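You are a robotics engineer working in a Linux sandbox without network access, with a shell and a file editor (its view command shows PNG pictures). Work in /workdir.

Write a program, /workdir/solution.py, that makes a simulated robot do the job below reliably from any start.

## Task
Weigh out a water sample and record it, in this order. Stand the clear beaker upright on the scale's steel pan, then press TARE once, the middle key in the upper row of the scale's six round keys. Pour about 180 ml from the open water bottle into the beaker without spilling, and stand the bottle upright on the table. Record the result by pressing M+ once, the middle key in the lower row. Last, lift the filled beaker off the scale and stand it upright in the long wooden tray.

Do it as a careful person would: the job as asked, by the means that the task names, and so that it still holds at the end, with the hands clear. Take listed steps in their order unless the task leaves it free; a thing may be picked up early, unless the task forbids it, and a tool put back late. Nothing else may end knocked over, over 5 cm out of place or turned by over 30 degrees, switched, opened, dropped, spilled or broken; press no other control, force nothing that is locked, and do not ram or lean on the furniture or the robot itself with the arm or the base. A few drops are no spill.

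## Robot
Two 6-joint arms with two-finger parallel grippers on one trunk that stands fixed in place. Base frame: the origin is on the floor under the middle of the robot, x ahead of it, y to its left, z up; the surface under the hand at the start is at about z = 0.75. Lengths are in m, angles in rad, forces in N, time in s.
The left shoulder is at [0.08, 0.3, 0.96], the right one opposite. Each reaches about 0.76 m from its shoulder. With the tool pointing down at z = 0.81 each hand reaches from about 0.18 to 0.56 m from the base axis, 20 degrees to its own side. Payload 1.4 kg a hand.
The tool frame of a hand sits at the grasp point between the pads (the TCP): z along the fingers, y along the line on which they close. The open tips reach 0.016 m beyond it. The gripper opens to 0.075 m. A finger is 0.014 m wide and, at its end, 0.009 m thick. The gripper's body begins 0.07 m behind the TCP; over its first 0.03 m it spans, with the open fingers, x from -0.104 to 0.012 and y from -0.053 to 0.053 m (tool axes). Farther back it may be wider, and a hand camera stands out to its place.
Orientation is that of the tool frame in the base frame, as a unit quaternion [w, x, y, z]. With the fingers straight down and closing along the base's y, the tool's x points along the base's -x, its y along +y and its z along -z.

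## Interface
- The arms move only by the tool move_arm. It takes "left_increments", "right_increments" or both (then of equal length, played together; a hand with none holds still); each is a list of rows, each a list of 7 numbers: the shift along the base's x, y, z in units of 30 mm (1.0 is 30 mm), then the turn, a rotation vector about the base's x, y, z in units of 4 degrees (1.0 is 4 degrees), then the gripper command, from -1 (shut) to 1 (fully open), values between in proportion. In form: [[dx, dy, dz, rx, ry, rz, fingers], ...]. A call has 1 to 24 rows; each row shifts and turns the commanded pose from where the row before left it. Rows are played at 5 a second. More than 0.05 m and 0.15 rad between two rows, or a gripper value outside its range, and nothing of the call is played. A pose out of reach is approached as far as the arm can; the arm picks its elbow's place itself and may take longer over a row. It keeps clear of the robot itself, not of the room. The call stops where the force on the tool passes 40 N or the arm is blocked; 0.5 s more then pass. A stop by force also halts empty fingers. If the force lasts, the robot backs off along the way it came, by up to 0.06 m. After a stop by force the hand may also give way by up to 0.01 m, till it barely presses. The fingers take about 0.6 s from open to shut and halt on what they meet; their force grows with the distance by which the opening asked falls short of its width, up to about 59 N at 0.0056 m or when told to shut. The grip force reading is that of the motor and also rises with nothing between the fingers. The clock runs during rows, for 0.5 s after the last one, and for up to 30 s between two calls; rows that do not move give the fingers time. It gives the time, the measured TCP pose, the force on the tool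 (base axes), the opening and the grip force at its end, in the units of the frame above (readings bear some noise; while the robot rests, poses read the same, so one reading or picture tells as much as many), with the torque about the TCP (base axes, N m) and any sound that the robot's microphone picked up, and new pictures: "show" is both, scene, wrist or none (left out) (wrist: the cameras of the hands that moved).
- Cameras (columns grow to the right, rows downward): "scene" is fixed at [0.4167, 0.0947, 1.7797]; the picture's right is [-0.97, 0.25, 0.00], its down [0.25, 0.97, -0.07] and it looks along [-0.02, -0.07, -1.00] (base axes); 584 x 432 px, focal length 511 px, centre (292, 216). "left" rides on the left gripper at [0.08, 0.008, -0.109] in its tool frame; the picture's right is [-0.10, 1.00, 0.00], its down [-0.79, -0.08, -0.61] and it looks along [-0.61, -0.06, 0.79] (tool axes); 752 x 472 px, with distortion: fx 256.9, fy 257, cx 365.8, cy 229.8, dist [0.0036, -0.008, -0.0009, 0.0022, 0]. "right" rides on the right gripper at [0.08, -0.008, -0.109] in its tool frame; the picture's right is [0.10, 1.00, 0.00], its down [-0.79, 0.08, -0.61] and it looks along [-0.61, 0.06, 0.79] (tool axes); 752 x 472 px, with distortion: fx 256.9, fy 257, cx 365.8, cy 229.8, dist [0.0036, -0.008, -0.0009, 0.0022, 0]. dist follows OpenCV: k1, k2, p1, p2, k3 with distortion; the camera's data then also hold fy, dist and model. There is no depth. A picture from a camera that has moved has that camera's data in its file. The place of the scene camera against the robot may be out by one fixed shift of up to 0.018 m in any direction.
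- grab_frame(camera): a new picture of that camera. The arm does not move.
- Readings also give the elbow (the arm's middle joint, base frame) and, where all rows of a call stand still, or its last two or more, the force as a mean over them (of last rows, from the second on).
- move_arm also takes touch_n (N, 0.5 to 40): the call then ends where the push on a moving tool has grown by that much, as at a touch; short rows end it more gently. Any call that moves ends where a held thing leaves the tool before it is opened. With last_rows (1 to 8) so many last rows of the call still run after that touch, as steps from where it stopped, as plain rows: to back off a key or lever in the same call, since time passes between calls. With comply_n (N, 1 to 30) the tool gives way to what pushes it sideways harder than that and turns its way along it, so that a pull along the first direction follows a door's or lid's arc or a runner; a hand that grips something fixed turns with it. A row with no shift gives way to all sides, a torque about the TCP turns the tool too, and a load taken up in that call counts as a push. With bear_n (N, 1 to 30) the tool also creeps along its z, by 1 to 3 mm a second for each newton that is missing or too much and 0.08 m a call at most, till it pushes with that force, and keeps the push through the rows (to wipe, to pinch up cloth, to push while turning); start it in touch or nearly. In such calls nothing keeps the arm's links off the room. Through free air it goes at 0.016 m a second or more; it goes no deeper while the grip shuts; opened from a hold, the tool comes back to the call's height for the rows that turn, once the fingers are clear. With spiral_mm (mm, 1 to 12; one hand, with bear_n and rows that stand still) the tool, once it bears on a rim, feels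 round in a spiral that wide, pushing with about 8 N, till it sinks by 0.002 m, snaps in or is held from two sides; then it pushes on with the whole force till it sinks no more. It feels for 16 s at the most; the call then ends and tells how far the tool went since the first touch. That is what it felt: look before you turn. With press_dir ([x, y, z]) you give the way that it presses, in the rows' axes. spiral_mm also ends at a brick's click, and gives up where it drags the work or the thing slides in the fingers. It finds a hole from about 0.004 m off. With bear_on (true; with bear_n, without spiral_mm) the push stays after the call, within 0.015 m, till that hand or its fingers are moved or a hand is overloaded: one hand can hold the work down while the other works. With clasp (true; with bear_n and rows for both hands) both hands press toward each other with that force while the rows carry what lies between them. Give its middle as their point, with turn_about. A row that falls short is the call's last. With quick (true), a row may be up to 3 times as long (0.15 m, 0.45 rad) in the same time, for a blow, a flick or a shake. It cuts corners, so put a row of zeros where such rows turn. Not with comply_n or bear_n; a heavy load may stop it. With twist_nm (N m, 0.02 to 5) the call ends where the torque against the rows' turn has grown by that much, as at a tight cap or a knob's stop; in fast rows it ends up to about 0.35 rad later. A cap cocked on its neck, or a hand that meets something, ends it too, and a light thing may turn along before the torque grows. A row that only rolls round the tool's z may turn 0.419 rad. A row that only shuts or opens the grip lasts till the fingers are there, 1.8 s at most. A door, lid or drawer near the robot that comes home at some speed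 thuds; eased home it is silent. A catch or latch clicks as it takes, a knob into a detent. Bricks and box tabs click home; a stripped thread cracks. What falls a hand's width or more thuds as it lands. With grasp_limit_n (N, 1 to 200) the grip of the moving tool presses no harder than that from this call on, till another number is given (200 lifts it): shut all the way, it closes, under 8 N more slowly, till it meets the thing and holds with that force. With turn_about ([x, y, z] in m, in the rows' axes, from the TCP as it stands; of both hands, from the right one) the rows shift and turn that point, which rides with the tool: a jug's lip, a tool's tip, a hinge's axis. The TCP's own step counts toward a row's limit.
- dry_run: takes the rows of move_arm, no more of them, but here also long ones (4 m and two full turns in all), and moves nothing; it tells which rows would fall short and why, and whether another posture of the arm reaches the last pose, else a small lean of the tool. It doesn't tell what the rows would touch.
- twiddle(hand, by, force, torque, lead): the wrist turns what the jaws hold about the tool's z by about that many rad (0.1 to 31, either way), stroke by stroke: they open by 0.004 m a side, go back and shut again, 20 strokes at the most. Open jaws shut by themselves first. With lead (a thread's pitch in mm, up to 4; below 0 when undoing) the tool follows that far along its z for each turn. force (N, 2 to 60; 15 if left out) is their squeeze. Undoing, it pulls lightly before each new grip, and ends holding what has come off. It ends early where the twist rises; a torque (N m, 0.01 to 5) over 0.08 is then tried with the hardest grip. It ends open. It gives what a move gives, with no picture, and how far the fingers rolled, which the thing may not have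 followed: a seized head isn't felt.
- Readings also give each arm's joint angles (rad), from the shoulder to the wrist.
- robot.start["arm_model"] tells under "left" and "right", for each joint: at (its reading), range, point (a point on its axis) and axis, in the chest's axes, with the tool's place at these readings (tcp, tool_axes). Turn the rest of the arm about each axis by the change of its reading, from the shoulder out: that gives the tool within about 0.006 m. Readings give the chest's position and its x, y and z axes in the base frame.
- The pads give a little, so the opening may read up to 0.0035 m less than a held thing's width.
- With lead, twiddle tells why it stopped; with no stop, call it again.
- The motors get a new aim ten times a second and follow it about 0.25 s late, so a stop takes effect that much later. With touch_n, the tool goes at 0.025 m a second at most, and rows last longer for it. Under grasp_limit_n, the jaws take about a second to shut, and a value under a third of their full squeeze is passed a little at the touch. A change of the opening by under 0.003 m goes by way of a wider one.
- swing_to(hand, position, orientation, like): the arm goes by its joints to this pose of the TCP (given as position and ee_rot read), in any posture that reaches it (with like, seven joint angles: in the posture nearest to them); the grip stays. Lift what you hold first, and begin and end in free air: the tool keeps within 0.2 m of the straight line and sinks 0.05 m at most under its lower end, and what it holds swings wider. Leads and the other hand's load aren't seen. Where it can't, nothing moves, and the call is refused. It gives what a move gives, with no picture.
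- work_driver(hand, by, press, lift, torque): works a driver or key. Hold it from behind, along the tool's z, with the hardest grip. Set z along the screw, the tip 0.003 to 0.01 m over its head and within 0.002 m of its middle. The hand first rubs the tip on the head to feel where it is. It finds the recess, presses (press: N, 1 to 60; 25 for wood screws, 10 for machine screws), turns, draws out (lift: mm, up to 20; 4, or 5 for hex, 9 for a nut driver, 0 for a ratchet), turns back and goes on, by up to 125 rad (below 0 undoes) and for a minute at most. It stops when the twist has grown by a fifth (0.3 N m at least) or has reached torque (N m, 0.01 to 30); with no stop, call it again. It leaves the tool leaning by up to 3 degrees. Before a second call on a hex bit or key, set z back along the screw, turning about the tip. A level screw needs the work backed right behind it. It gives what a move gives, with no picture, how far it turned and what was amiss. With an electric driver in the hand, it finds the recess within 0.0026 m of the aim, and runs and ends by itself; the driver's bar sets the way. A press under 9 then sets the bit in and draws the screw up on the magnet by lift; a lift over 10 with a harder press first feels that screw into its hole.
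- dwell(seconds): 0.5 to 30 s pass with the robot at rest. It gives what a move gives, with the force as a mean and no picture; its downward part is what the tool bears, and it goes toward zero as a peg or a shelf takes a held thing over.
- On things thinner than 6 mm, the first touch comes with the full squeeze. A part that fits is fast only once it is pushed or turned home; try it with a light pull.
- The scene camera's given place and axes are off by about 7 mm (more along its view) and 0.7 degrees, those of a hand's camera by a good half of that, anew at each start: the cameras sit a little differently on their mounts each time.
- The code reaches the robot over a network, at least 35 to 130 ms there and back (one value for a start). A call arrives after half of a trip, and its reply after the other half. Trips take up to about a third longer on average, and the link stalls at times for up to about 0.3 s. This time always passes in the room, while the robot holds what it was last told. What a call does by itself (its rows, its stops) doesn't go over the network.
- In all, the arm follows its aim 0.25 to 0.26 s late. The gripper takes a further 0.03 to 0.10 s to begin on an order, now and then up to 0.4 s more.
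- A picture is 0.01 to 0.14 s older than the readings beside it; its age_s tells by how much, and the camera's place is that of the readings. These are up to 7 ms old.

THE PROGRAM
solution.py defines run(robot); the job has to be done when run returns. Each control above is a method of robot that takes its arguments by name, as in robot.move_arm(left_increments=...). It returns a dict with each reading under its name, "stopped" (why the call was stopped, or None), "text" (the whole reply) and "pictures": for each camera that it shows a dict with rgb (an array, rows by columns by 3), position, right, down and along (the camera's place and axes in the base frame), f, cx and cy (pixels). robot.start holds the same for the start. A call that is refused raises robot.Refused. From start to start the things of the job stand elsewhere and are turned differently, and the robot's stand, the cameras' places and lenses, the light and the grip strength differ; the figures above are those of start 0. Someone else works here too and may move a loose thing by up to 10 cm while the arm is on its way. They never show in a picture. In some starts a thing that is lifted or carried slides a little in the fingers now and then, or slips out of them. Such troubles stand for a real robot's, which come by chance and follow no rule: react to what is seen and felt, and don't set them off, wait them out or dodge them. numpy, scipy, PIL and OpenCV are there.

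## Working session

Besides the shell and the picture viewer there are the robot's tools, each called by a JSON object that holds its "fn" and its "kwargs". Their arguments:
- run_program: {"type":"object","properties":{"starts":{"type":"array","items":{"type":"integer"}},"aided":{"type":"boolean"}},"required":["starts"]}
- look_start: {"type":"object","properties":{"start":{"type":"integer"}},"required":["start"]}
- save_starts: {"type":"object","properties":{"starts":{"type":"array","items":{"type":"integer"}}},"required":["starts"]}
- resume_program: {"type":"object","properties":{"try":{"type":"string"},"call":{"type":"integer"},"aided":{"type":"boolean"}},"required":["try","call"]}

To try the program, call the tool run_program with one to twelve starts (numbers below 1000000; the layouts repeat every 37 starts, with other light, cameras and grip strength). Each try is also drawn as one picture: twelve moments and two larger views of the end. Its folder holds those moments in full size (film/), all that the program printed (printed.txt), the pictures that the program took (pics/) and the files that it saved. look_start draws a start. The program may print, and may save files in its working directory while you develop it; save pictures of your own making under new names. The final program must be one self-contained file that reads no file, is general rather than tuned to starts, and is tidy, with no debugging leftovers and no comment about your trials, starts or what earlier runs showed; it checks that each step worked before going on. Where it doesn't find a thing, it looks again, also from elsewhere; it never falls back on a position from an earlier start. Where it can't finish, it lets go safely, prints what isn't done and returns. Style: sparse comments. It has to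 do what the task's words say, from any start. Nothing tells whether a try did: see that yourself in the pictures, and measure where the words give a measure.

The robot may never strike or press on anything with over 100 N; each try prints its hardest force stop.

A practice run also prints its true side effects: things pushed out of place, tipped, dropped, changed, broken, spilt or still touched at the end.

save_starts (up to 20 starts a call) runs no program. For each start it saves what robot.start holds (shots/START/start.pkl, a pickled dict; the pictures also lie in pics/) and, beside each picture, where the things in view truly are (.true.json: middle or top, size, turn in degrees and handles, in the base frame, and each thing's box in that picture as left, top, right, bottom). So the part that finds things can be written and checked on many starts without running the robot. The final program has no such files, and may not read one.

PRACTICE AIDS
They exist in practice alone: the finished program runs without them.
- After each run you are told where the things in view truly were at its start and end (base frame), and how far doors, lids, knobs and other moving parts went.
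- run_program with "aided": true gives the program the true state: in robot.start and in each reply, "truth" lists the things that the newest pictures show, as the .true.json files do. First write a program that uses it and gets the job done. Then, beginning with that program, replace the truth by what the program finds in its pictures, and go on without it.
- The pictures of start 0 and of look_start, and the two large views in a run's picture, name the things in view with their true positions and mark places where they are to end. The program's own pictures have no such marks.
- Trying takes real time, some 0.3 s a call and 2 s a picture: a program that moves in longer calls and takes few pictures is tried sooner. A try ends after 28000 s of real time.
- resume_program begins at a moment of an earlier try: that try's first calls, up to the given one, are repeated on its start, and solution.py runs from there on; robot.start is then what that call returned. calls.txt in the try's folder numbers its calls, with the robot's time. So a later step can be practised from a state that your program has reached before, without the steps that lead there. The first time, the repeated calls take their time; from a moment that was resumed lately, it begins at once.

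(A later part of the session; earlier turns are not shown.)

```bash
cd /workdir; ls; ls dev runs; cat dev/kin.py; cat dev/base0.py; cat dev/camlib.py
```

```text
dev
mont.py
pics
runs
shots
show.py
solution.py
start0
tab.py
dev:
base0.py
cal.pkl
cal2.pkl
camlib.py
e1.py
e2.py
e3.py
e4.py
kin.py
kinpart.py
panel.py
t1.py
t10.py
t11.py
t12.py
t13.py
t14.py
t2.py
t3.py
t4.py
t5.py
t6.py
t7.py
t8.py
t9.py

runs:
003_start0
004_start33
004_start35
004_start7
005_start35
006_start35
import numpy as np, pickle
from scipy.spatial.transform import Rotation as Rot
def rv(v):
    a=np.linalg.norm(v)
    if a<1e-12: return np.eye(3)
    x,y,z=np.asarray(v)/a
    K=np.array([[0,-z,y],[z,0,-x],[-y,x,0]])
    return np.eye(3)+np.sin(a)*K+(1-np.cos(a))*K@K
def logr(R): return Rot.from_matrix(R).as_rotvec()
def ori(psi,th,roll=0):
    psi,th,roll=np.radians([psi,th,roll])
    return rv([0,0,psi])@rv([0,-th,0])@np.diag([-1.,1,-1])@rv([0,0,roll])
class Kin:
    def __init__(s,m,chest=(0,0,0.96)):
        k=[0,1,3,4,5,6]
        s.at=np.array(m['at'])[k]; s.rng=np.array(m['range'])[k]
        s.pt=np.array(m['point'])[k]+chest; s.ax=np.array(m['axis'])[k]; s.ax/=np.linalg.norm(s.ax,axis=1)[:,None]
        s.tcp=np.array(m['tcp'])+chest; s.R=Rot.from_matrix(np.array(m['tool_axes']).T).as_matrix()
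    def fk(s,q,full=False):
        R=np.eye(3);t=np.zeros(3);P=[];A=[]
        for i in range(6):
            P.append(R@s.pt[i]+t);A.append(R@s.ax[i])
            r=rv(s.ax[i]*(q[i]-s.at[i]))
            t=t+R@(s.pt[i]-r@s.pt[i]);R=R@r
        p=R@s.tcp+t
        return (p,R@s.R,np.array(P),np.array(A)) if full else (p,R@s.R)
    def ik(s,p,R,q=None,it=60):
        q=s.at.copy() if q is None else q.copy()
        for _ in range(it):
            pp,RR,P,A=s.fk(q,True)
            e=np.r_[p-pp,0.2*logr(R@RR.T)]
            if np.linalg.norm(e)<2e-4: break
            J=np.r_[np.cross(A,pp-P).T,0.2*A.T]
            d=J.T@np.linalg.solve(J@J.T+1e-4*np.eye(6),e)
            d*=min(1,0.4/np.abs(d).max())
            q=np.clip(q+d,s.rng[:,0],s.rng[:,1])
        return q,np.linalg.norm(e)
def load(n=0):
    d=pickle.load(open(f'/workdir/shots/{n}/start.pkl','rb'))
    return {h:Kin(d['arm_model'][h]) for h in ('left','right')}
import numpy as np, pickle, time
from scipy.spatial.transform import Rotation as Rot
def rv(v): return Rot.from_rotvec(v).as_matrix()
def logr(R): return Rot.from_matrix(R).as_rotvec()
def ori(psi,th,roll=0):
    psi,th,roll=np.radians([psi,th,roll])
    return rv([0,0,psi])@rv([0,-th,0])@np.diag([-1.,1,-1])@rv([0,0,roll])
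def qmat(q): return Rot.from_quat([q[1],q[2],q[3],q[0]]).as_matrix()
LOG=[]
OUT=open('out.txt','w')
def say(*a): print(*a,file=OUT,flush=True)
class Arm:
    def __init__(s,robot,h):
        s.r=robot;s.h=h;s.last=robot.start;s.p,s.R=s.meas();s.g=1.0
    def meas(s): return np.array(s.last[s.h+'_position']),qmat(s.last[s.h+'_ee_rot'])
    def go(s,p=None,R=None,g=None,v=0.03,w=0.1,hold=0,tag='',**kw):
        p=s.p if p is None else np.array(p,float);R=s.R if R is None else R
        if g is not None: s.g=g
        d=p-s.p;r=logr(R@s.R.T)
        n=max(1,int(np.ceil(max(np.linalg.norm(d)/v,np.linalg.norm(r)/w))))
        rows=[list(d/n/0.03)+list(np.degrees(r)/n/4)+[s.g]]*n+[[0]*6+[s.g]]*hold
        show=kw.pop('show',None)
        while rows:
            k=dict(kw)
            if len(rows)<=24 and show: k['show']=show
            s.last=s.r.move_arm(**{s.h+'_increments':[[float(x) for x in r_] for r_ in rows[:24]]},**k);rows=rows[24:]
            if s.last['stopped']: say('STOP',s.last['stopped']);break
        s.p,s.R=p,R
        for ln in s.last['text'].split('\n'):
            if not ln.startswith(('left_','right_','chest','clock','left joints','right joints')): say('   >>',ln)
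        m,M=s.meas()
        say(tag,s.h,'t',s.last['clock'],'cmd',p.round(4),'err mm',((m-p)*1000).round(1),'deg',np.degrees(logr(M@R.T)).round(1),'F',s.last[s.h+'_ft_force'],'gap',s.last[s.h+'_finger_gap'])
        LOG.append(dict(tag=tag,h=s.h,p=p,R=R,rep=s.last))
        if s.last['stopped'] or 'out of reach' in s.last['text']: s.p,s.R=m,M
        return s.last
    def snap(s,tag='',cam=None):
        r=s.r.grab_frame(camera=cam or s.h)
        LOG.append(dict(tag=tag,h=s.h,p=s.p,R=s.R,rep=r));return r
def truth(robot):
    return {t['name']:t for t in robot.start['truth']}
def save():
    pickle.dump(LOG,open('log.pkl','wb'))

def settle(a,p,n=3,tol=.0012,ax=(1,1,1)):
    for _ in range(n):
        e=(np.array(p)-a.meas()[0])*ax
        if np.linalg.norm(e)<tol: break
        a.go(a.p+e,tag='settle')
def tell(a,*names,cam=None):
    r=a.snap('tell',cam)
    for t in r['truth']:
        if t['name'] in names: say('   truth',t['name'],t['centre'],t.get('tilt'),t.get('yaw'),{k:v for k,v in t.items() if k not in ('name','centre','tilt','yaw','size','foot_top_z')})
import numpy as np, cv2, pickle
from kin import rv, logr
from scipy.spatial.transform import Rotation as Rot
class Cam:
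    def __init__(s,p):
        s.rgb=p['rgb']; s.p=np.array(p['position'],float)
        s.R=Rot.from_matrix(np.array([p['right'],p['down'],p['along']]).T).as_matrix()
        s.K=np.array([[p['f'],0,p['cx']],[0,p.get('fy',p['f']),p['cy']],[0,0,1.]]); s.d=np.array(p.get('dist',np.zeros(5)),float)
    def proj(s,P,R=None,p=None):
        R=s.R if R is None else R; p=s.p if p is None else p
        c=(np.asarray(P)-p)@R; x=c[...,0]/c[...,2];y=c[...,1]/c[...,2];r=x*x+y*y
        k1,k2,p1,p2,k3=s.d
        g=1+r*(k1+r*(k2+r*k3))
        return np.stack([s.K[0,0]*(x*g+2*p1*x*y+p2*(r+2*x*x))+s.K[0,2],s.K[1,1]*(y*g+p1*(r+2*y*y)+2*p2*x*y)+s.K[1,2]],-1)
```

```bash
cd /workdir; cat dev/panel.py; cat show.py; cat mont.py; cat dev/e4.py; cat dev/t3.py
```

```text
import numpy as np, cv2
from kin import rv, logr
SLOPE=np.radians(39)
PANEL_AXES=np.array([[1,0,0],[0,np.cos(SLOPE),np.sin(SLOPE)],[0,-np.sin(SLOPE),np.cos(SLOPE)]]).T
MM=0.001005
BOUNDS=(-162,36,-50,30)
KEYS=[(-17.9,0),(0,0),(17.9,0),(-22.95,-19.1),(-5.05,-19.1),(12.85,-19.1)]
def draw_panel():
    k=4;u0,u1,v0,v1=BOUNDS
    im=np.full(((v1-v0)*k,(u1-u0)*k,3),(200,204,192),np.uint8)
    def px(q): return np.round(((np.array(q,float)-[u0,v1])*[k,-k]-.5)*16).astype(np.int32)
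    def poly(q,c): cv2.fillPoly(im,[px(q)],c,cv2.LINE_8,4)
    def box(a,b,c,d,col): poly([(a,c),(b,c),(b,d),(a,d)],col)
    dark=(42,47,50);grey=(160,172,170)
    box(-74.2,29.2,-12.8,26.2,grey)
    poly([(-154.6,-43.8),(29.2,-43.8),(29.2,16.4),(-19.4,16.4),(-36.5,-3.5),(-74.8,-3.5),(-81.2,-12.8),(-154.6,-12.8)],dark)
    poly([(-15.2,18.7),(29.2,18.7),(29.2,26.2),(-8.8,26.2)],dark)
    box(-125.7,-36.1,-4.2,21.4,(40,22,26));box(-124,-37.8,-2.5,19.7,(102,44,50))
    poly([(-151.8,1),(-148.6,-2.2),(-131.4,-2.2),(-128.2,1),(-128.2,17.1),(-131.4,20.3),(-148.6,20.3),(-151.8,17.1)],(165,85,95))
    box(-145,-135,1,18.5,(195,160,165))
    box(-56.6,-39.4,-40.7,-10.8,(192,203,207));box(-54.5,-41.5,-16.5,-12.5,(105,115,122))
    for a,b,c,d in [(-147,-109,-28.5,-23.5),(-92,-70,-26.5,-21),(-102,-61,-33,-29.5),(-98,-64,-38.5,-35),(-32,25,-37.3,-34.3),(-74,-42,-9.5,-5.5)]: box(a,b,c,d,(95,101,101))
    box(-121,-79,-9.5,-6,(150,154,150))
    box(-91,-42,3,17,(160,62,72))
    for q in KEYS: cv2.circle(im,tuple(px(q).tolist()),int(5.4*k*16),(150,136,133),-1,cv2.LINE_8,4)
    return cv2.resize(im,None,fx=1/k,fy=1/k,interpolation=cv2.INTER_AREA).astype(np.float32)
PANEL=draw_panel()
def plane_grid(bounds,step):
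    u0,u1,v0,v1=bounds
    u,v=np.meshgrid(np.arange(u0+step/2,u1,step),np.arange(v1-step/2,v0,-step))
    return np.stack([u,v,0*u],-1)*MM
def sample(img,uv,interp=cv2.INTER_LINEAR):
    uv=uv.astype(np.float32)
    return cv2.remap(img,uv[...,0],uv[...,1],interp,borderMode=cv2.BORDER_REPLICATE)
def blur(a,s): return cv2.GaussianBlur(a,(0,0),s,borderType=cv2.BORDER_REPLICATE)
def feat(a): return np.dstack([a[...,1],a[...,0]-a[...,1]])
def inside(cam,uv):
    h,w=cam.rgb.shape[:2]
    return (uv[...,0]>1)&(uv[...,0]<w-2)&(uv[...,1]>1)&(uv[...,1]<h-2)
def search_panel(cam,R,t,margin=(70,50),turns=(-6,0,6)):
    """R,t: panel frame guess in the camera's read world"""
    img=cam.rgb.astype(np.float32);step=2
    T=feat(cv2.resize(PANEL,None,fx=.5,fy=.5,interpolation=cv2.INTER_AREA));T=blur(T,1)-blur(T,8)
    mid=np.array([-63,-10,0])*MM;best=(-1,R,t)
    for a in turns:
        Ra=rv(R[:,2]*np.radians(a))@R;ta=t+R@mid-Ra@mid
        G=plane_grid((BOUNDS[0]-margin[0],BOUNDS[1]+margin[0],BOUNDS[2]-margin[1],BOUNDS[3]+margin[1]),step)
        I=feat(sample(img,cam.proj(G@Ra.T+ta)));I=blur(I,1)-blur(I,8)
        _,m,_,(x,y)=cv2.minMaxLoc(cv2.matchTemplate(I,T,cv2.TM_CCOEFF_NORMED))
        if m>best[0]: best=(m,Ra,ta+Ra@np.array([x*step-margin[0],margin[1]-y*step,0])*MM)
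    return best
def align_panel(cam,R,t,sig=(4,2,1,1),prior=(0.08,0.03)):
    img=cam.rgb.astype(np.float32);G=plane_grid(BOUNDS,1);R0,t0=R,t
    mid=np.array([-63,-10,0])*MM
    valid=np.ones(G.shape[:2],np.float32)
    for s in sig:
        T=PANEL[...,1];Tb=blur(T,s)
        wt=np.ones_like(valid)
        for it in range(8):
            P=G@R.T+t;uv=cam.proj(P);ok=inside(cam,uv).astype(np.float32)
            I=blur(sample(img[...,1],uv),s)
            w=ok*wt+1e-4;W=blur(w,14);mi=blur(w*I,14)/W;mt=blur(w*Tb,14)/W
            gain=np.sqrt((blur(w*(Tb-mt)**2,14)/W+50)/(blur(w*(I-mi)**2,14)/W+50))
            In=(I-mi)*gain+mt;r=In-Tb
            gy,gx=np.gradient(Tb)
            wt=1/(1+blur(r*r,2)/20**2)**2
            c=R@mid+t
            ray=(P-cam.p)@R;k=-(ray[...,:2]/ray[...,2:])
            g3=np.dstack([gx,-gy,gx*k[...,0]-gy*k[...,1]])/MM
            J=np.dstack([np.cross(G-mid,g3),g3]).reshape(-1,6)
            ww=(ok*wt).ravel()/(20**2*40*s)
            Pm=np.diag([prior[0]**-2]*3+[prior[1]**-2]*3)
            x0=np.r_[logr(R0.T@R),R.T@(c-R0@mid-t0)]
            H=(J.T*ww)@J+Pm
            d=np.linalg.solve(H,-(J.T*ww)@r.ravel()-Pm@x0)
            Rn=R@rv(d[:3]);t=c+R@d[3:]-Rn@mid;R=Rn
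            if np.abs(d*[.1,.1,.1,1,1,1]).max()<3e-5*s: break
    e=gx*gx+gy*gy
    return R,t,float((ok*wt*e).sum()/e.sum()),H
import pickle,cv2,numpy as np,sys
from mont import mont
run=sys.argv[1];tags=sys.argv[2].split(',');cols=int(sys.argv[3]);sc=float(sys.argv[4])
crop=[int(x) for x in sys.argv[5].split(',')] if len(sys.argv)>5 else [0,472,0,752]
L=pickle.load(open(f'runs/{run}/log.pkl','rb'));ims=[]
for i,l in enumerate(L):
    if l['tag'] in tags or str(i) in tags:
        for c,p in l['rep'].get('pictures',{}).items():
            im=p['rgb'][:,:,::-1]
            if c!='scene': im=im[::-1,::-1][crop[0]:crop[1],crop[2]:crop[3]]
            im=im.copy();cv2.putText(im,f"{i} {l['tag']} {c}",(3,14),0,.5,(0,0,255),1);ims.append(im)
cv2.imwrite('pics/a.png',mont(ims,cols,sc))
import pickle,numpy as np,cv2,sys
def mont(ims,cols,scale=1.0):
    ims=[cv2.resize(i,None,fx=scale,fy=scale,interpolation=cv2.INTER_AREA if scale<1 else cv2.INTER_CUBIC) for i in ims]
    h=max(i.shape[0] for i in ims);w=max(i.shape[1] for i in ims)
    rows=(len(ims)+cols-1)//cols
    M=np.zeros((rows*h,cols*w,3),np.uint8)
    for k,i in enumerate(ims): M[k//cols*h:k//cols*h+i.shape[0],k%cols*w:k%cols*w+i.shape[1]]=i
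    return M
if __name__=='__main__':
  for b in range(0,36,12):
    ims=[]
    for s in range(b,b+12):
        d=pickle.load(open(f'shots/{s}/start.pkl','rb'))
        im=d['pictures']['scene']['rgb'][:,:,::-1].copy()
        cv2.putText(im,str(s),(5,25),0,0.9,(0,0,255),2)
        ims.append(im)
    cv2.imwrite(f'pics/m{b}.png',mont(ims,3,1.0))
def run(robot):
    L,R=Arm(robot,'left'),Arm(robot,'right');R.g=-1
    key=np.array([.65,.047,.821]);W=np.array([.386,-.048,.856])
    try:
        n=np.array([0,-.625,.78]);Rk=ori(62,58);tip=Rk[:,2]*.016
        R.go(key-tip+n*.03,Rk)
        R.go(key-tip+n*.012,v=.005,show='wrist',tag='k')
        for i in range(12):
            R.go(R.p-n*.002,v=.005,show='wrist',tag='k');say('   tip',((R.meas()[0]+tip-key)@np.array([[1,0,0],[0,.78,.625],n]).T*1000).round(1),[t['now'] for t in R.last['truth'] if t['name']=='tare key'])
        R.go(R.p+n*.04,v=.01,tag='unpress',show='wrist')
        R.go([.58,-.03,.96],ori(80,42),tag='look',show='wrist')
        psi=-48;h=np.array([np.cos(np.radians(psi)),np.sin(np.radians(psi)),0]);G=np.r_[W[:2],.872];Rg=ori(psi,88)
        L.go(G-.1*h+[0,0,.1],ori(psi,60),show='wrist',tag='w1')
        L.go(G-.08*h+[0,0,.005],Rg);settle(L,G-.08*h);L.snap('w2')
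        L.go(L.p+.04*h,v=.01);settle(L,G-.04*h);L.snap('w3')
        L.go(L.p+.04*h,v=.01);settle(L,G);L.snap('w4')
        L.go(g=-1,hold=4,tag='close');tell(L,'water bottle')
        L.go(L.p+[0,0,.05],v=.01,tag='lift');tell(L,'water bottle')
        L.go(L.p+[0,0,.1],v=.015,tag='lift');tell(L,'water bottle')
        L.go([.5,.26,1.03],ori(0,88),v=.015,w=.05,tag='carry');tell(L,'water bottle',cam='right')
    finally: save()
from camlib import *
import sys; sys.path.insert(0,'..')
from mont import mont
a=np.radians(39);V=np.array([0,np.cos(a),np.sin(a)]);U=np.array([1.,0,0]);N=np.cross(U,V)
O=np.array([.65,.047,.821])
def rect(c,R,p,u0=-.2,u1=.07,v0=-.07,v1=.05,res=.001):
    u,v=np.meshgrid(np.arange(u0,u1,res),np.arange(v1,v0,-res))
    P=O+u[...,None]*U+v[...,None]*V
    m=c.proj(P,R,p).astype(np.float32)
    return cv2.remap(c.rgb,m[...,0],m[...,1],cv2.INTER_CUBIC)
def cams():
    out=[]
    for s in (35,7,33):
        for l in pickle.load(open(f'../runs/004_start{s}/log.pkl','rb')):
            if l['tag']=='cal':
                c=Cam(l['rep']['pictures']['right']);c.l=l;c.s=s;out.append(c)
    return out
if __name__=='__main__':
    C=cams()
    cv2.imwrite('../pics/a.png',mont([rect(c,c.R,c.p)[:,:,::-1] for c in C[::2]],5))
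```

```bash
cd /workdir; cat dev/e3.py; cat runs/005_start35/out.txt | cut -c1-220 | head -80; cat runs/006_start35/out.txt | cut -c1-200; cat runs/006_start35/calls.txt | tail -40
```

```text
def run(robot):
    L,R=Arm(robot,'left'),Arm(robot,'right')
    T=truth(robot); key=np.array(T['tare key']['centre']);B=np.array(T['lab beaker']['centre']);W=np.array(T['water bottle']['centre'])
    try:
        R.go([0.40,-0.3,0.98],ori(0,20))
        R.go([0.45,-0.12,1.13],ori(80,45))
        L.go([0.38,0.3,1.0],ori(0,20))
        L.go([0.42,0.1,1.08],ori(-10,85))
        L.go([0.42,-0.01,1.06],ori(-10,90),hold=1);R.snap('fingers')
        L.go(g=-1,hold=3);R.snap('fingers')
        L.go([0.45,-0.05,1.05],ori(-10,90),hold=1);R.snap('fingers')
        L.go([0.45,-0.03,1.05],ori(-10,90,-80),hold=1);R.snap('fingers')
        L.go([0.38,0.2,1.08],ori(-10,70),g=1)
        R.go([0.5,-0.2,1.05],ori(20,50))
        psi=20;Rg=ori(psi,70);h=np.array([np.cos(np.radians(psi)),np.sin(np.radians(psi)),0]);G=np.r_[B[:2],.828]
        R.go(G-.1*h+[0,0,.12],ori(psi,55),show='wrist',tag='b1')
        R.go(G-.09*h+[0,0,.04],Rg,show='wrist',tag='b2')
        R.go(G-.06*h+[0,0,.005],Rg);settle(R,G-.06*h+[0,0,.005]);R.snap('b3')
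        R.go(R.p+.03*h-[0,0,.005],v=.008);settle(R,G-.03*h);R.snap('b4')
        R.go(R.p+.03*h,v=.008);settle(R,G);R.snap('b5')
        R.go(g=-1,grasp_limit_n=25,hold=4,tag='close');tell(R,'lab beaker')
        R.go(R.p+[0,0,.03],v=.01,tag='lift');tell(R,'lab beaker')
        R.go(G+[-.02,0,.16],tag='lift');tell(R,'lab beaker')
        P=np.array([.56,.15,.857+.078]);Rp=ori(43,70)
        R.go(P+[0,0,.05],Rp,tag='carry');tell(R,'lab beaker')
        R.go(P+[0,0,.02],v=.01,tag='down')
        R.go(P+[0,0,-.02],v=.005,touch_n=4,tag='touch');tell(R,'lab beaker')
        R.go(tag='zero',hold=2)
        R.go(g=1,hold=3,tag='open');tell(R,'lab beaker')
        h=np.array([np.cos(np.radians(43)),np.sin(np.radians(43)),0])
        R.go(R.p-.07*h+[0,0,.02],v=.01,tag='back');tell(R,'lab beaker')
        R.go([.58,-.05,.96],ori(65,40),g=-1,grasp_limit_n=200,tag='look');tell(R,'lab beaker')
        n=np.array([0,-.625,.78]);Rk=ori(62,58)
        tip=Rk[:,2]*.016
        R.go(key-tip+n*.04,Rk,show='wrist',tag='k1')
        R.go(key-tip+n*.015,v=.01);settle(R,key-tip+n*.015);R.snap('k2')
        R.go(R.p-n*.03,v=.003,touch_n=4,tag='press',show='wrist')
        R.go(R.p+n*.04,v=.01,tag='unpress',show='wrist')
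    finally: save()
 right t 1.5 cmd [ 0.4  -0.3   0.98] err mm [ 0.8 -1.  -1.8] deg [0.1 0.4 0.2] F [3.9, 0.2, 1.0] gap 0.075
   >> right hand out of reach, approached as far as the arm can: row 15 (row 15: joint 4 at its end (1 is at the shoulder); short by 0.013 m and 0.07 rad)
 right t 5.1 cmd [ 0.45 -0.12  1.13] err mm [ -3.4 -10.7  -7.5] deg [-1.   0.7 -4.8] F [-4.4, -1.6, -4.7] gap 0.075
 left t 6.5 cmd [0.38 0.3  1.  ] err mm [ 1.6  1.4 -1.5] deg [ 0. -0.  0.] F [1.5, 1.2, -0.1] gap 0.0751
 left t 9.5 cmd [0.42 0.1  1.08] err mm [-0.5 -0.5  4.3] deg [-0.6  0.2 -0. ] F [0.3, 0.5, 2.5] gap 0.0751
 left t 11.1 cmd [ 0.42 -0.01  1.06] err mm [-1.7  2.7 -1.2] deg [ 0.1  0.8 -0.2] F [-1.8, 4.8, 0.2] gap 0.0751
 left t 13.1 cmd [ 0.42 -0.01  1.06] err mm [-1.5  1.8  0.9] deg [-0.4  0.1  0.2] F [-0.4, 3.3, 0.8] gap 0.0
 left t 14.5 cmd [ 0.45 -0.05  1.05] err mm [-2.6  2.2  1.7] deg [-0.4  0.1  0.3] F [-1.7, 2.0, 0.9] gap 0.0
 left t 18.3 cmd [ 0.45 -0.03  1.05] err mm [-0.7 -3.   4.6] deg [-0.1 -0.1  0.2] F [0.6, -0.9, 0.8] gap 0.0
 left t 22.1 cmd [0.38 0.2  1.08] err mm [-0.4 -2.3 -4.5] deg [-0.2  0.5  0.5] F [-0.7, -1.4, -2.0] gap 0.0751
 right t 24.7 cmd [ 0.5  -0.2   1.05] err mm [ 0.   2.5 -4.5] deg [-0.2  0.4  1.3] F [4.1, 0.4, 1.0] gap 0.075
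b1 right t 26.9 cmd [ 0.653  -0.0952  0.948 ] err mm [-1.8 -0.7  0.9] deg [-0.2 -0.1  1.1] F [-10.9, -3.5, -1.5] gap 0.075
b2 right t 28.2 cmd [ 0.6624 -0.0918  0.868 ] err mm [0.3 0.6 7.6] deg [ 0.1 -1.   0.4] F [-0.4, -0.4, 2.4] gap 0.075
 right t 29.2 cmd [ 0.6906 -0.0815  0.833 ] err mm [-0.3 -0.4  5.2] deg [ 0.1 -1.   0.4] F [-2.6, -0.9, 1.8] gap 0.075
settle right t 30.0 cmd [ 0.6909 -0.0811  0.8278] err mm [-0.8 -0.6  1.9] deg [-0.  -0.5  0.4] F [-4.9, -1.1, 1.5] gap 0.075
settle right t 30.9 cmd [ 0.6915 -0.081   0.8311] err mm [-1.5 -0.1 -0.9] deg [-0.1 -0.4  0.6] F [-3.4, -1.1, -0.2] gap 0.075
settle right t 31.7 cmd [ 0.6921 -0.0814  0.8339] err mm [-0.5 -0.  -2. ] deg [-0.  -0.6  0.5] F [-2.6, -1.8, 0.4] gap 0.075
 right t 33.4 cmd [ 0.7203 -0.0711  0.8289] err mm [-0.5 -1.   4.1] deg [ 0.1 -1.   0.4] F [-8.2, -2.1, 1.5] gap 0.075
settle right t 34.2 cmd [ 0.7193 -0.0703  0.8239] err mm [ 0.  -0.6  5.4] deg [ 0.1 -0.8  0.5] F [-5.0, -2.9, 1.4] gap 0.075
settle right t 35.0 cmd [ 0.7188 -0.0706  0.8226] err mm [ 0.4 -0.3  6.3] deg [ 0.1 -0.8  0.5] F [-3.4, -1.5, 2.2] gap 0.075
 right t 36.6 cmd [ 0.747  -0.0604  0.8226] err mm [ 0.6 -0.3  6.3] deg [ 0.2 -1.1  0.7] F [-11.4, -4.4, 2.4] gap 0.075
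close right t 38.7 cmd [ 0.747  -0.0604  0.8226] err mm [1.4 0.2 7.7] deg [ 0.3 -1.   0.6] F [-6.6, -1.8, 1.5] gap 0.0684
   truth lab beaker [0.749, -0.062, 0.798] 0 -172.0 {}
lift right t 40.3 cmd [ 0.747  -0.0604  0.8526] err mm [ -2.6  -0.5 -20.3] deg [-0.4  0.6  0.7] F [6.8, 1.9, -2.9] gap 0.0684
   truth lab beaker [0.745, -0.063, 0.798] 1 -172.0 {}
lift right t 42.3 cmd [ 0.727 -0.061  0.988] err mm [ -3.6  -2.2 -29.7] deg [-1.2  2.6  0.9] F [-9.9, -3.6, -3.5] gap 0.0684
   truth lab beaker [0.723, -0.065, 0.925] 3 -172.0 {}
carry right t 44.8 cmd [0.56  0.15  0.985] err mm [ -3.9  -4.6 -21.7] deg [-1.9  2.1  0.4] F [-6.4, -5.4, -3.1] gap 0.0684
   truth lab beaker [0.555, 0.146, 0.928] 3 -149.0 {}
down right t 46.3 cmd [0.56  0.15  0.955] err mm [-2.  -1.3 -2.2] deg [-0.7  0.7  0.6] F [-0.7, -0.9, 0.8] gap 0.0684
STOP stopped in row 8 (right hand): the force on the tool changed by as much as was asked; the commanded pose now lies on the row's line, as far along as the tool got
   >> stopped in row 8 (right hand): the force on the tool changed by as much as was asked; the commanded pose now lies on the row's line, as far along as the tool got
touch right t 48.6 cmd [0.56  0.15  0.915] err mm [ 0.8  1.1 24.7] deg [ 1.  -1.2  0.5] F [-0.5, -1.2, -1.0] gap 0.0683
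   truth lab beaker [0.562, 0.152, 0.905] 1 -150.0 {}
zero right t 50.0 cmd [0.5608 0.1511 0.9397] err mm [-0.5  0.  -0.1] deg [-0.3  0.2  0. ] F [1.4, -0.5, -0.6] gap 0.0683
open right t 51.6 cmd [0.5608 0.1511 0.9397] err mm [-1.5 -0.9 -2.7] deg [-0.8  0.8 -0. ] F [-0.9, -1.1, 0.0] gap 0.0749
   truth lab beaker [0.562, 0.152, 0.904] 0 -150.0 {}
back right t 53.9 cmd [0.5096 0.1034 0.9597] err mm [-1.  -1.3 -7.8] deg [-1.5  1.6 -0.1] F [5.2, 5.6, -0.3] gap 0.0749
   truth lab beaker [0.562, 0.152, 0.904] 0 -150.0 {}
look right t 56.2 cmd [ 0.58 -0.05  0.96] err mm [-2.7  1.1 14.3] deg [-0.9 -0.9 -0.1] F [-4.4, -2.0, 2.2] gap 0.0
   truth lab beaker [0.562, 0.152, 0.904] 0 -150.0 {}
k1 right t 58.0 cmd [0.6436 0.01   0.8607] err mm [-0.2 -3.8  3.9] deg [-1.3  0.1 -0.2] F [7.8, 3.3, 0.9] gap 0.0
 right t 59.2 cmd [0.6436 0.0256 0.8412] err mm [-1.7 -3.   2.3] deg [-1.   0.5  0.5] F [-8.0, -3.4, 1.1] gap 0.0
settle right t 60.1 cmd [0.6454 0.0287 0.8389] err mm [ 0.4 -2.3  5. ] deg [-0.7 -0.2  0.4] F [-14.1, -6.7, 0.7] gap 0.0
settle right t 61.0 cmd [0.6432 0.0279 0.8361] err mm [ 0.5 -2.   2. ] deg [-0.8  0.2  0.5] F [10.0, 3.2, -1.6] gap 0.0
settle right t 61.8 cmd [0.6431 0.0277 0.8392] err mm [ 0.1 -1.2 -1.6] deg [-1.   0.3  0.4] F [4.4, 1.1, -0.8] gap 0.0
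STOP stopped in row 2 (right hand): the force on the tool changed by as much as was asked; the commanded pose now lies on the row's line, as far along as the tool got
   >> stopped in row 2 (right hand): the force on the tool changed by as much as was asked; the commanded pose now lies on the row's line, as far along as the tool got
press right t 62.9 cmd [0.6431 0.0464 0.8158] err mm [ -0.5 -20.9  19.7] deg [-1.   0.4  0.4] F [-5.9, -1.6, -0.7] gap 0.0
unpress right t 64.3 cmd [6.426e-01 5.000e-04 8.667e-01] err mm [-0.6  3.2 -5.5] deg [-0.3  0.7 -0.4] F [-1.0, 0.1, -1.8] gap 0.0
 right t 63.7 cmd [0.6436 0.0163 0.8529] err mm [ 2.5 -7.   8.2] deg [ 0.  -0.3 -0.2] F [6.0, 1.7, -0.9] gap 0.0
k right t 65.1 cmd [0.6436 0.0275 0.8388] err mm [-2.  -5.  12.8] deg [ 0.2 -0.1  0.5] F [-4.4, -1.9, 0.8] gap 0.0
k right t 65.9 cmd [0.6436 0.0288 0.8373] err mm [-0.9 -4.3 12.9] deg [ 0.3 -0.2  0.5] F [-15.9, -7.3, 1.0] gap 0.0
   tip [-0.9  4.7 22.7] [-0.0]
k right t 66.8 cmd [0.6436 0.03   0.8357] err mm [-1.  -5.1 13.2] deg [ 0.2 -0.2  0.4] F [-7.0, -3.0, 1.1] gap 0.0
   tip [-1.   4.2 21.5] [-0.0]
k right t 67.6 cmd [0.6436 0.0313 0.8342] err mm [-1.  -4.7 14.9] deg [ 0.3 -0.5  0.6] F [-5.2, -2.3, 1.0] gap 0.0
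   tip [-1.   5.7 20.6] [-0.0]
k right t 68.5 cmd [0.6436 0.0325 0.8326] err mm [-1.3 -5.2 12.5] deg [ 0.2 -0.1  0.6] F [-4.9, -2.3, 2.2] gap 0.0
   tip [-1.3  3.7 17. ] [-0.0]
k right t 69.3 cmd [0.6436 0.0338 0.831 ] err mm [-1.2 -4.4 13.2] deg [ 0.3 -0.3  0.5] F [0.4, -1.0, 1.1] gap 0.0
   tip [-1.2  4.8 15. ] [-0.0]
k right t 70.1 cmd [0.6436 0.035  0.8295] err mm [-1.6 -4.  12.4] deg [ 0.3 -0.3  0.5] F [-6.2, -3.4, 0.0] gap 0.0
   tip [-1.6  4.6 12.2] [-0.0]
k right t 71.0 cmd [0.6436 0.0363 0.8279] err mm [-1.6 -4.3 13.6] deg [ 0.3 -0.3  0.5] F [-5.8, -2.6, 0.5] gap 0.0
   tip [-1.6  5.2 11.3] [-0.0]
k right t 71.8 cmd [0.6436 0.0375 0.8264] err mm [-1.2 -4.4 11.3] deg [ 0.3 -0.3  0.5] F [-6.6, -4.2, 0.8] gap 0.0
   tip [-1.2  3.6  7.6] [-0.0]
k right t 72.7 cmd [0.6436 0.0388 0.8248] err mm [-0.7 -2.7 12.5] deg [ 0.4 -0.3  0.5] F [-14.7, -6.9, 1.6] gap 0.0
   tip [-0.7  5.7  5.4] [-0.0]
k right t 73.5 cmd [0.6436 0.04   0.8232] err mm [-0.6 -3.6 14.7] deg [ 0.4 -0.4  0.6] F [-4.6, -2.6, 0.9] gap 0.0
   tip [-0.6  6.3  5.7] [-0.0]
k right t 74.4 cmd [0.6436 0.0413 0.8217] err mm [-1.1 -4.1 14. ] deg [ 0.4 -0.4  0.6] F [-5.7, -2.1, 2.1] gap 0.0
   tip [-1.1  5.6  3.5] [-0.0]
k right t 75.2 cmd [0.6436 0.0425 0.8201] err mm [-1.  -4.8 12.6] deg [ 0.3 -0.3  0.5] F [-8.1, -3.6, 2.0] gap 0.0
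   tip [-1.   4.1  0.8] [-0.0]
unpress right t 76.6 cmd [0.6436 0.0175 0.8513] err mm [-0.8  0.1 -1.3] deg [-0.   0.2  0.1] F [7.0, 3.9, -0.9] gap 0.0
   >> right hand out of reach, approached as far as the arm can: row 4 (row 4: the arm is stretched; short by 0.028 m and 0.087 rad)
look right t 78.2 cmd [ 0.58 -0.03  0.96] err mm [ 25.   20.4 -22.2] deg [ 6.6 -3.9 -6.8] F [-1.7, 0.8, 2.2] gap 0.0
w1 left t 80.4 cmd [0.3191 0.0263 0.972 ] err mm [-0.9  5.8 -3.7] deg [0.5 0.8 0.7] F [-2.3, 3.2, -1.3] gap 0.075
   >> left hand out of reach, approached as far as the arm can: row 5 (row 5: joint 4 at its end (1 is at the shoulder); short by 0.014 m and 0.07 rad)
 left t 82.1 cmd [0.3325 0.0115 0.877 ] err mm [-1.1  0.5 15.1] deg [2.7 2.4 0.2] F [-2.6, 0.6, 4.2] gap 0.075
   >> left hand out of reach, approached as far as the arm can: row 1 (row 1: joint 4 at its end (1 is at the shoulder); short by 0.017 m and 0.0 rad)
settle left t 82.9 cmd [0.3325 0.0115 0.872 ] err mm [-1.7  1.  14.6] deg [0.4 0.5 0. ] F [-1.4, -1.5, -4.2] gap 0.075
   >> left hand out of reach, approached as far as the arm can: row 1 (row 1: joint 4 at its end (1 is at the shoulder); short by 0.013 m and 0.0 rad)
settle left t 83.7 cmd [0.3325 0.0115 0.872 ] err mm [-2.2  1.  11.7] deg [ 0.4  0.3 -0.3] F [-1.4, 0.8, 2.3] gap 0.075
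   >> left hand out of reach, approached as far as the arm can: row 1 (row 1: joint 4 at its end (1 is at the shoulder); short by 0.009 m and 0.0 rad)
settle left t 84.6 cmd [0.3325 0.0115 0.872 ] err mm [-1.3 -0.7 10. ] deg [ 0.   0.1 -0. ] F [-1.7, 1.3, 5.6] gap 0.075
 left t 86.5 cmd [ 0.358  -0.0189  0.882 ] err mm [1.5 1.  4.1] deg [-0.5 -0.5  0.1] F [-3.4, 1.7, 2.8] gap 0.075
settle left t 87.4 cmd [ 0.3577 -0.0193  0.8679] err mm [1.1 1.1 0.2] deg [0.1 0.1 0.1] F [-2.7, 1.5, 5.5] gap 0.075
settle left t 88.2 cmd [ 0.3581 -0.0194  0.8718] err mm [ 0.9  1.5 -3.3] deg [0.2 0.3 0.1] F [-0.5, -1.3, -7.1] gap 0.075
settle left t 89.1 cmd [ 0.3584 -0.0197  0.8753] err mm [ 0.2  0.9 -4.2] deg [ 0.3  0.2 -0. ] F [0.9, -0.4, -5.8] gap 0.075
 left t 90.9 cmd [ 0.3851 -0.0495  0.8753] err mm [1.2 2.3 5.2] deg [-0.5 -0.6  0.1] F [-1.9, 1.2, 2.7] gap 0.075
settle left t 91.7 cmd [ 0.3848 -0.0503  0.8668] err mm [0.5 2.9 0.2] deg [ 0.3  0.2 -0. ] F [-1.5, 0.3, 2.5] gap 0.075
settle left t 92.5 cmd [ 0.3855 -0.0509  0.8718] err mm [ 0.1  4.3 -6.3] deg [0.6 0.5 0.2] F [0.6, -0.1, -4.1] gap 0.075
settle left t 93.3 cmd [ 0.3859 -0.0523  0.8783] err mm [ 0.8  4.3 -4. ] deg [0.2 0.2 0.1] F [-0.2, 0.2, -3.4] gap 0.075
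close left t 95.8 cmd [ 0.3859 -0.0523  0.8783] err mm [ 1.9  3.7 -3.2] deg [0.3 0.2 0.4] F [-0.7, 1.3, 0.2] gap 0.055
   truth water bottle [0.385, -0.05, 0.857] 1 150.0 {}
lift left t 97.7 cmd [ 0.3859 -0.0523  0.9283] err mm [ -8.1  13.5 -42. ] deg [5.9 5.6 0.4] F [0.2, 0.9, -8.8] gap 0.055
   truth water bottle [0.373, -0.039, 0.866] 6 149.0 {}
lift left t 99.9 cmd [ 0.3859 -0.0523  1.0283] err mm [ -4.3  11.1 -46.7] deg [6.  5.7 0.1] F [0.0, -0.3, -6.7] gap 0.055
   truth water bottle [0.376, -0.042, 0.962] 6 149.0 {}
carry left t 105.2 cmd [0.5  0.26 1.03] err mm [-10.3   1.5 -43.3] deg [ 1.6  8.5 -0.4] F [-2.0, -0.4, -3.2] gap 0.055
   truth water bottle [0.487, 0.26, 0.971] 2 -164.0 {}
54 63.7 s move_arm
55 65.1 s move_arm
56 65.9 s move_arm
57 66.8 s move_arm
58 67.6 s move_arm
59 68.5 s move_arm
60 69.3 s move_arm
61 70.1 s move_arm
62 71.0 s move_arm
63 71.8 s move_arm
64 72.7 s move_arm
65 73.5 s move_arm
66 74.4 s move_arm
67 75.2 s move_arm
68 76.6 s move_arm
69 78.2 s move_arm
70 80.4 s move_arm
71 82.1 s move_arm
72 82.9 s move_arm
73 83.7 s move_arm
74 84.6 s move_arm
75 84.9 s grab_frame
76 86.5 s move_arm
77 87.4 s move_arm
78 88.2 s move_arm
79 89.1 s move_arm
80 89.2 s grab_frame
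81 90.9 s move_arm
82 91.7 s move_arm
83 92.5 s move_arm
84 93.3 s move_arm
85 93.4 s grab_frame
86 95.8 s move_arm
87 95.9 s grab_frame
88 97.7 s move_arm
89 97.8 s grab_frame
90 99.9 s move_arm
91 100.0 s grab_frame
92 105.2 s move_arm
93 105.3 s grab_frame
```

View /workdir/start0/pics/000_scene.png

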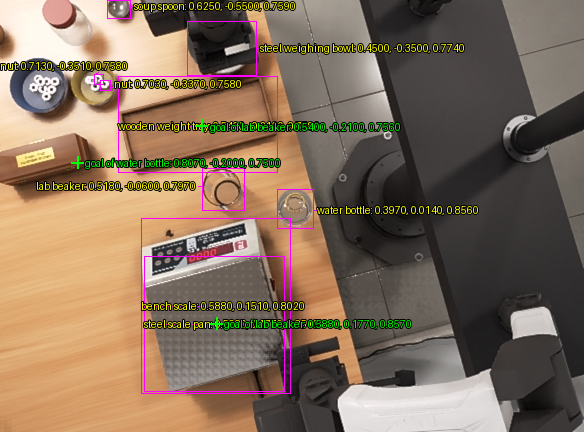

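```bash
cd /workdir; python show.py 005_start35 b1,b2,b3,b4,b5 2 0.9; cat shots/0/pics/*scene*.true.json | head -c 5000
```

```text
{"time_s": 0.0, "things": [{"name": "lab beaker", "centre": [0.518, -0.06, 0.797], "size": [0.075, 0.071, 0.095], "yaw": 116.0, "tilt": 0, "foot_top_z": [0.75, 0.845], "box": [202, 168, 244, 210]}, {"name": "weighing surface", "top": [0.588, 0.177, 0.857], "size": [0.2, 0.18], "yaw": 0.0}, {"name": "tare key", "centre": [0.65, 0.047, 0.821], "handles": [[0.65, 0.046, 0.822]], "moves": "slides", "axis": [0.0, 0.63, -0.78], "now": -0.0, "shut_open": [0.0, 0.001]}, {"name": "water bottle", "centre": [0.397, 0.014, 0.856], "size": [0.064, 0.064, 0.213], "yaw": 96.0, "tilt": 0, "foot_top_z": [0.75, 0.963], "box": [277, 189, 313, 228]}, {"name": "work table", "top": [0.807, -0.2, 0.75], "size": [0.894, 1.28], "yaw": 0.0}, {"name": "memory plus key", "centre": [0.645, 0.032, 0.809], "handles": [[0.645, 0.031, 0.81]], "moves": "slides", "axis": [0.0, 0.63, -0.78], "now": -0.0, "shut_open": [0.0, 0.001]}, {"name": "weight tray", "top": [0.54, -0.21, 0.756], "size": [0.28, 0.106], "yaw": 0.0}, {"name": "steel weighing bowl", "centre": [0.45, -0.35, 0.774], "size": [0.136, 0.133, 0.049], "yaw": 0.0, "tilt": 0, "foot_top_z": [0.75, 0.799], "box": [187, 21, 256, 75]}, {"name": "scale power switch", "centre": [0.47, 0.141, 0.805], "handles": [[0.468, 0.141, 0.805]], "moves": "turns", "axis": [0.0, 0.0, -1.0], "pivot": [0.471, 0.141, 0.805], "now": 12.0, "shut_open": [-12.0, 12.0]}, {"name": "wooden weight tray", "centre": [0.54, -0.21, 0.758], "size": [0.3, 0.125, 0.016], "yaw": 0.0, "tilt": 0, "foot_top_z": [0.75, 0.766], "box": [118, 76, 277, 172]}, {"name": "steel scale pan", "centre": [0.588, 0.177, 0.851], "size": [0.214, 0.192, 0.013], "yaw": 0.0,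 "tilt": 0, "foot_top_z": [0.844, 0.857], "box": [144, 256, 284, 391]}, {"name": "bench scale", "centre": [0.588, 0.151, 0.802], "size": [0.233, 0.289, 0.104], "yaw": 0.0, "tilt": 0, "foot_top_z": [0.75, 0.854], "box": [141, 218, 290, 393]}, {"name": "ballast tub", "centre": [0.528, -0.512, 0.793], "size": [0.12, 0.117, 0.085], "yaw": 28.0, "tilt": 0, "foot_top_z": [0.75, 0.835]}, {"name": "nut", "centre": [0.703, -0.337, 0.758], "size": [0.019, 0.016, 0.008], "yaw": 13.0, "tilt": 0, "foot_top_z": [0.754, 0.762], "box": [100, 80, 110, 90]}, {"name": "nut", "centre": [0.713, -0.351, 0.758], "size": [0.019, 0.016, 0.008], "yaw": 31.0, "tilt": 0, "foot_top_z": [0.754, 0.762], "box": [94, 74, 103, 84]}, {"name": "soup spoon", "centre": [0.625, -0.55, 0.759], "size": [0.177, 0.045, 0.018], "yaw": 79.0, "tilt": 0, "foot_top_z": [0.75, 0.768], "handles": [[0.62, -0.574, 0.759]], "box": [107, 0, 130, 18]}]}
```

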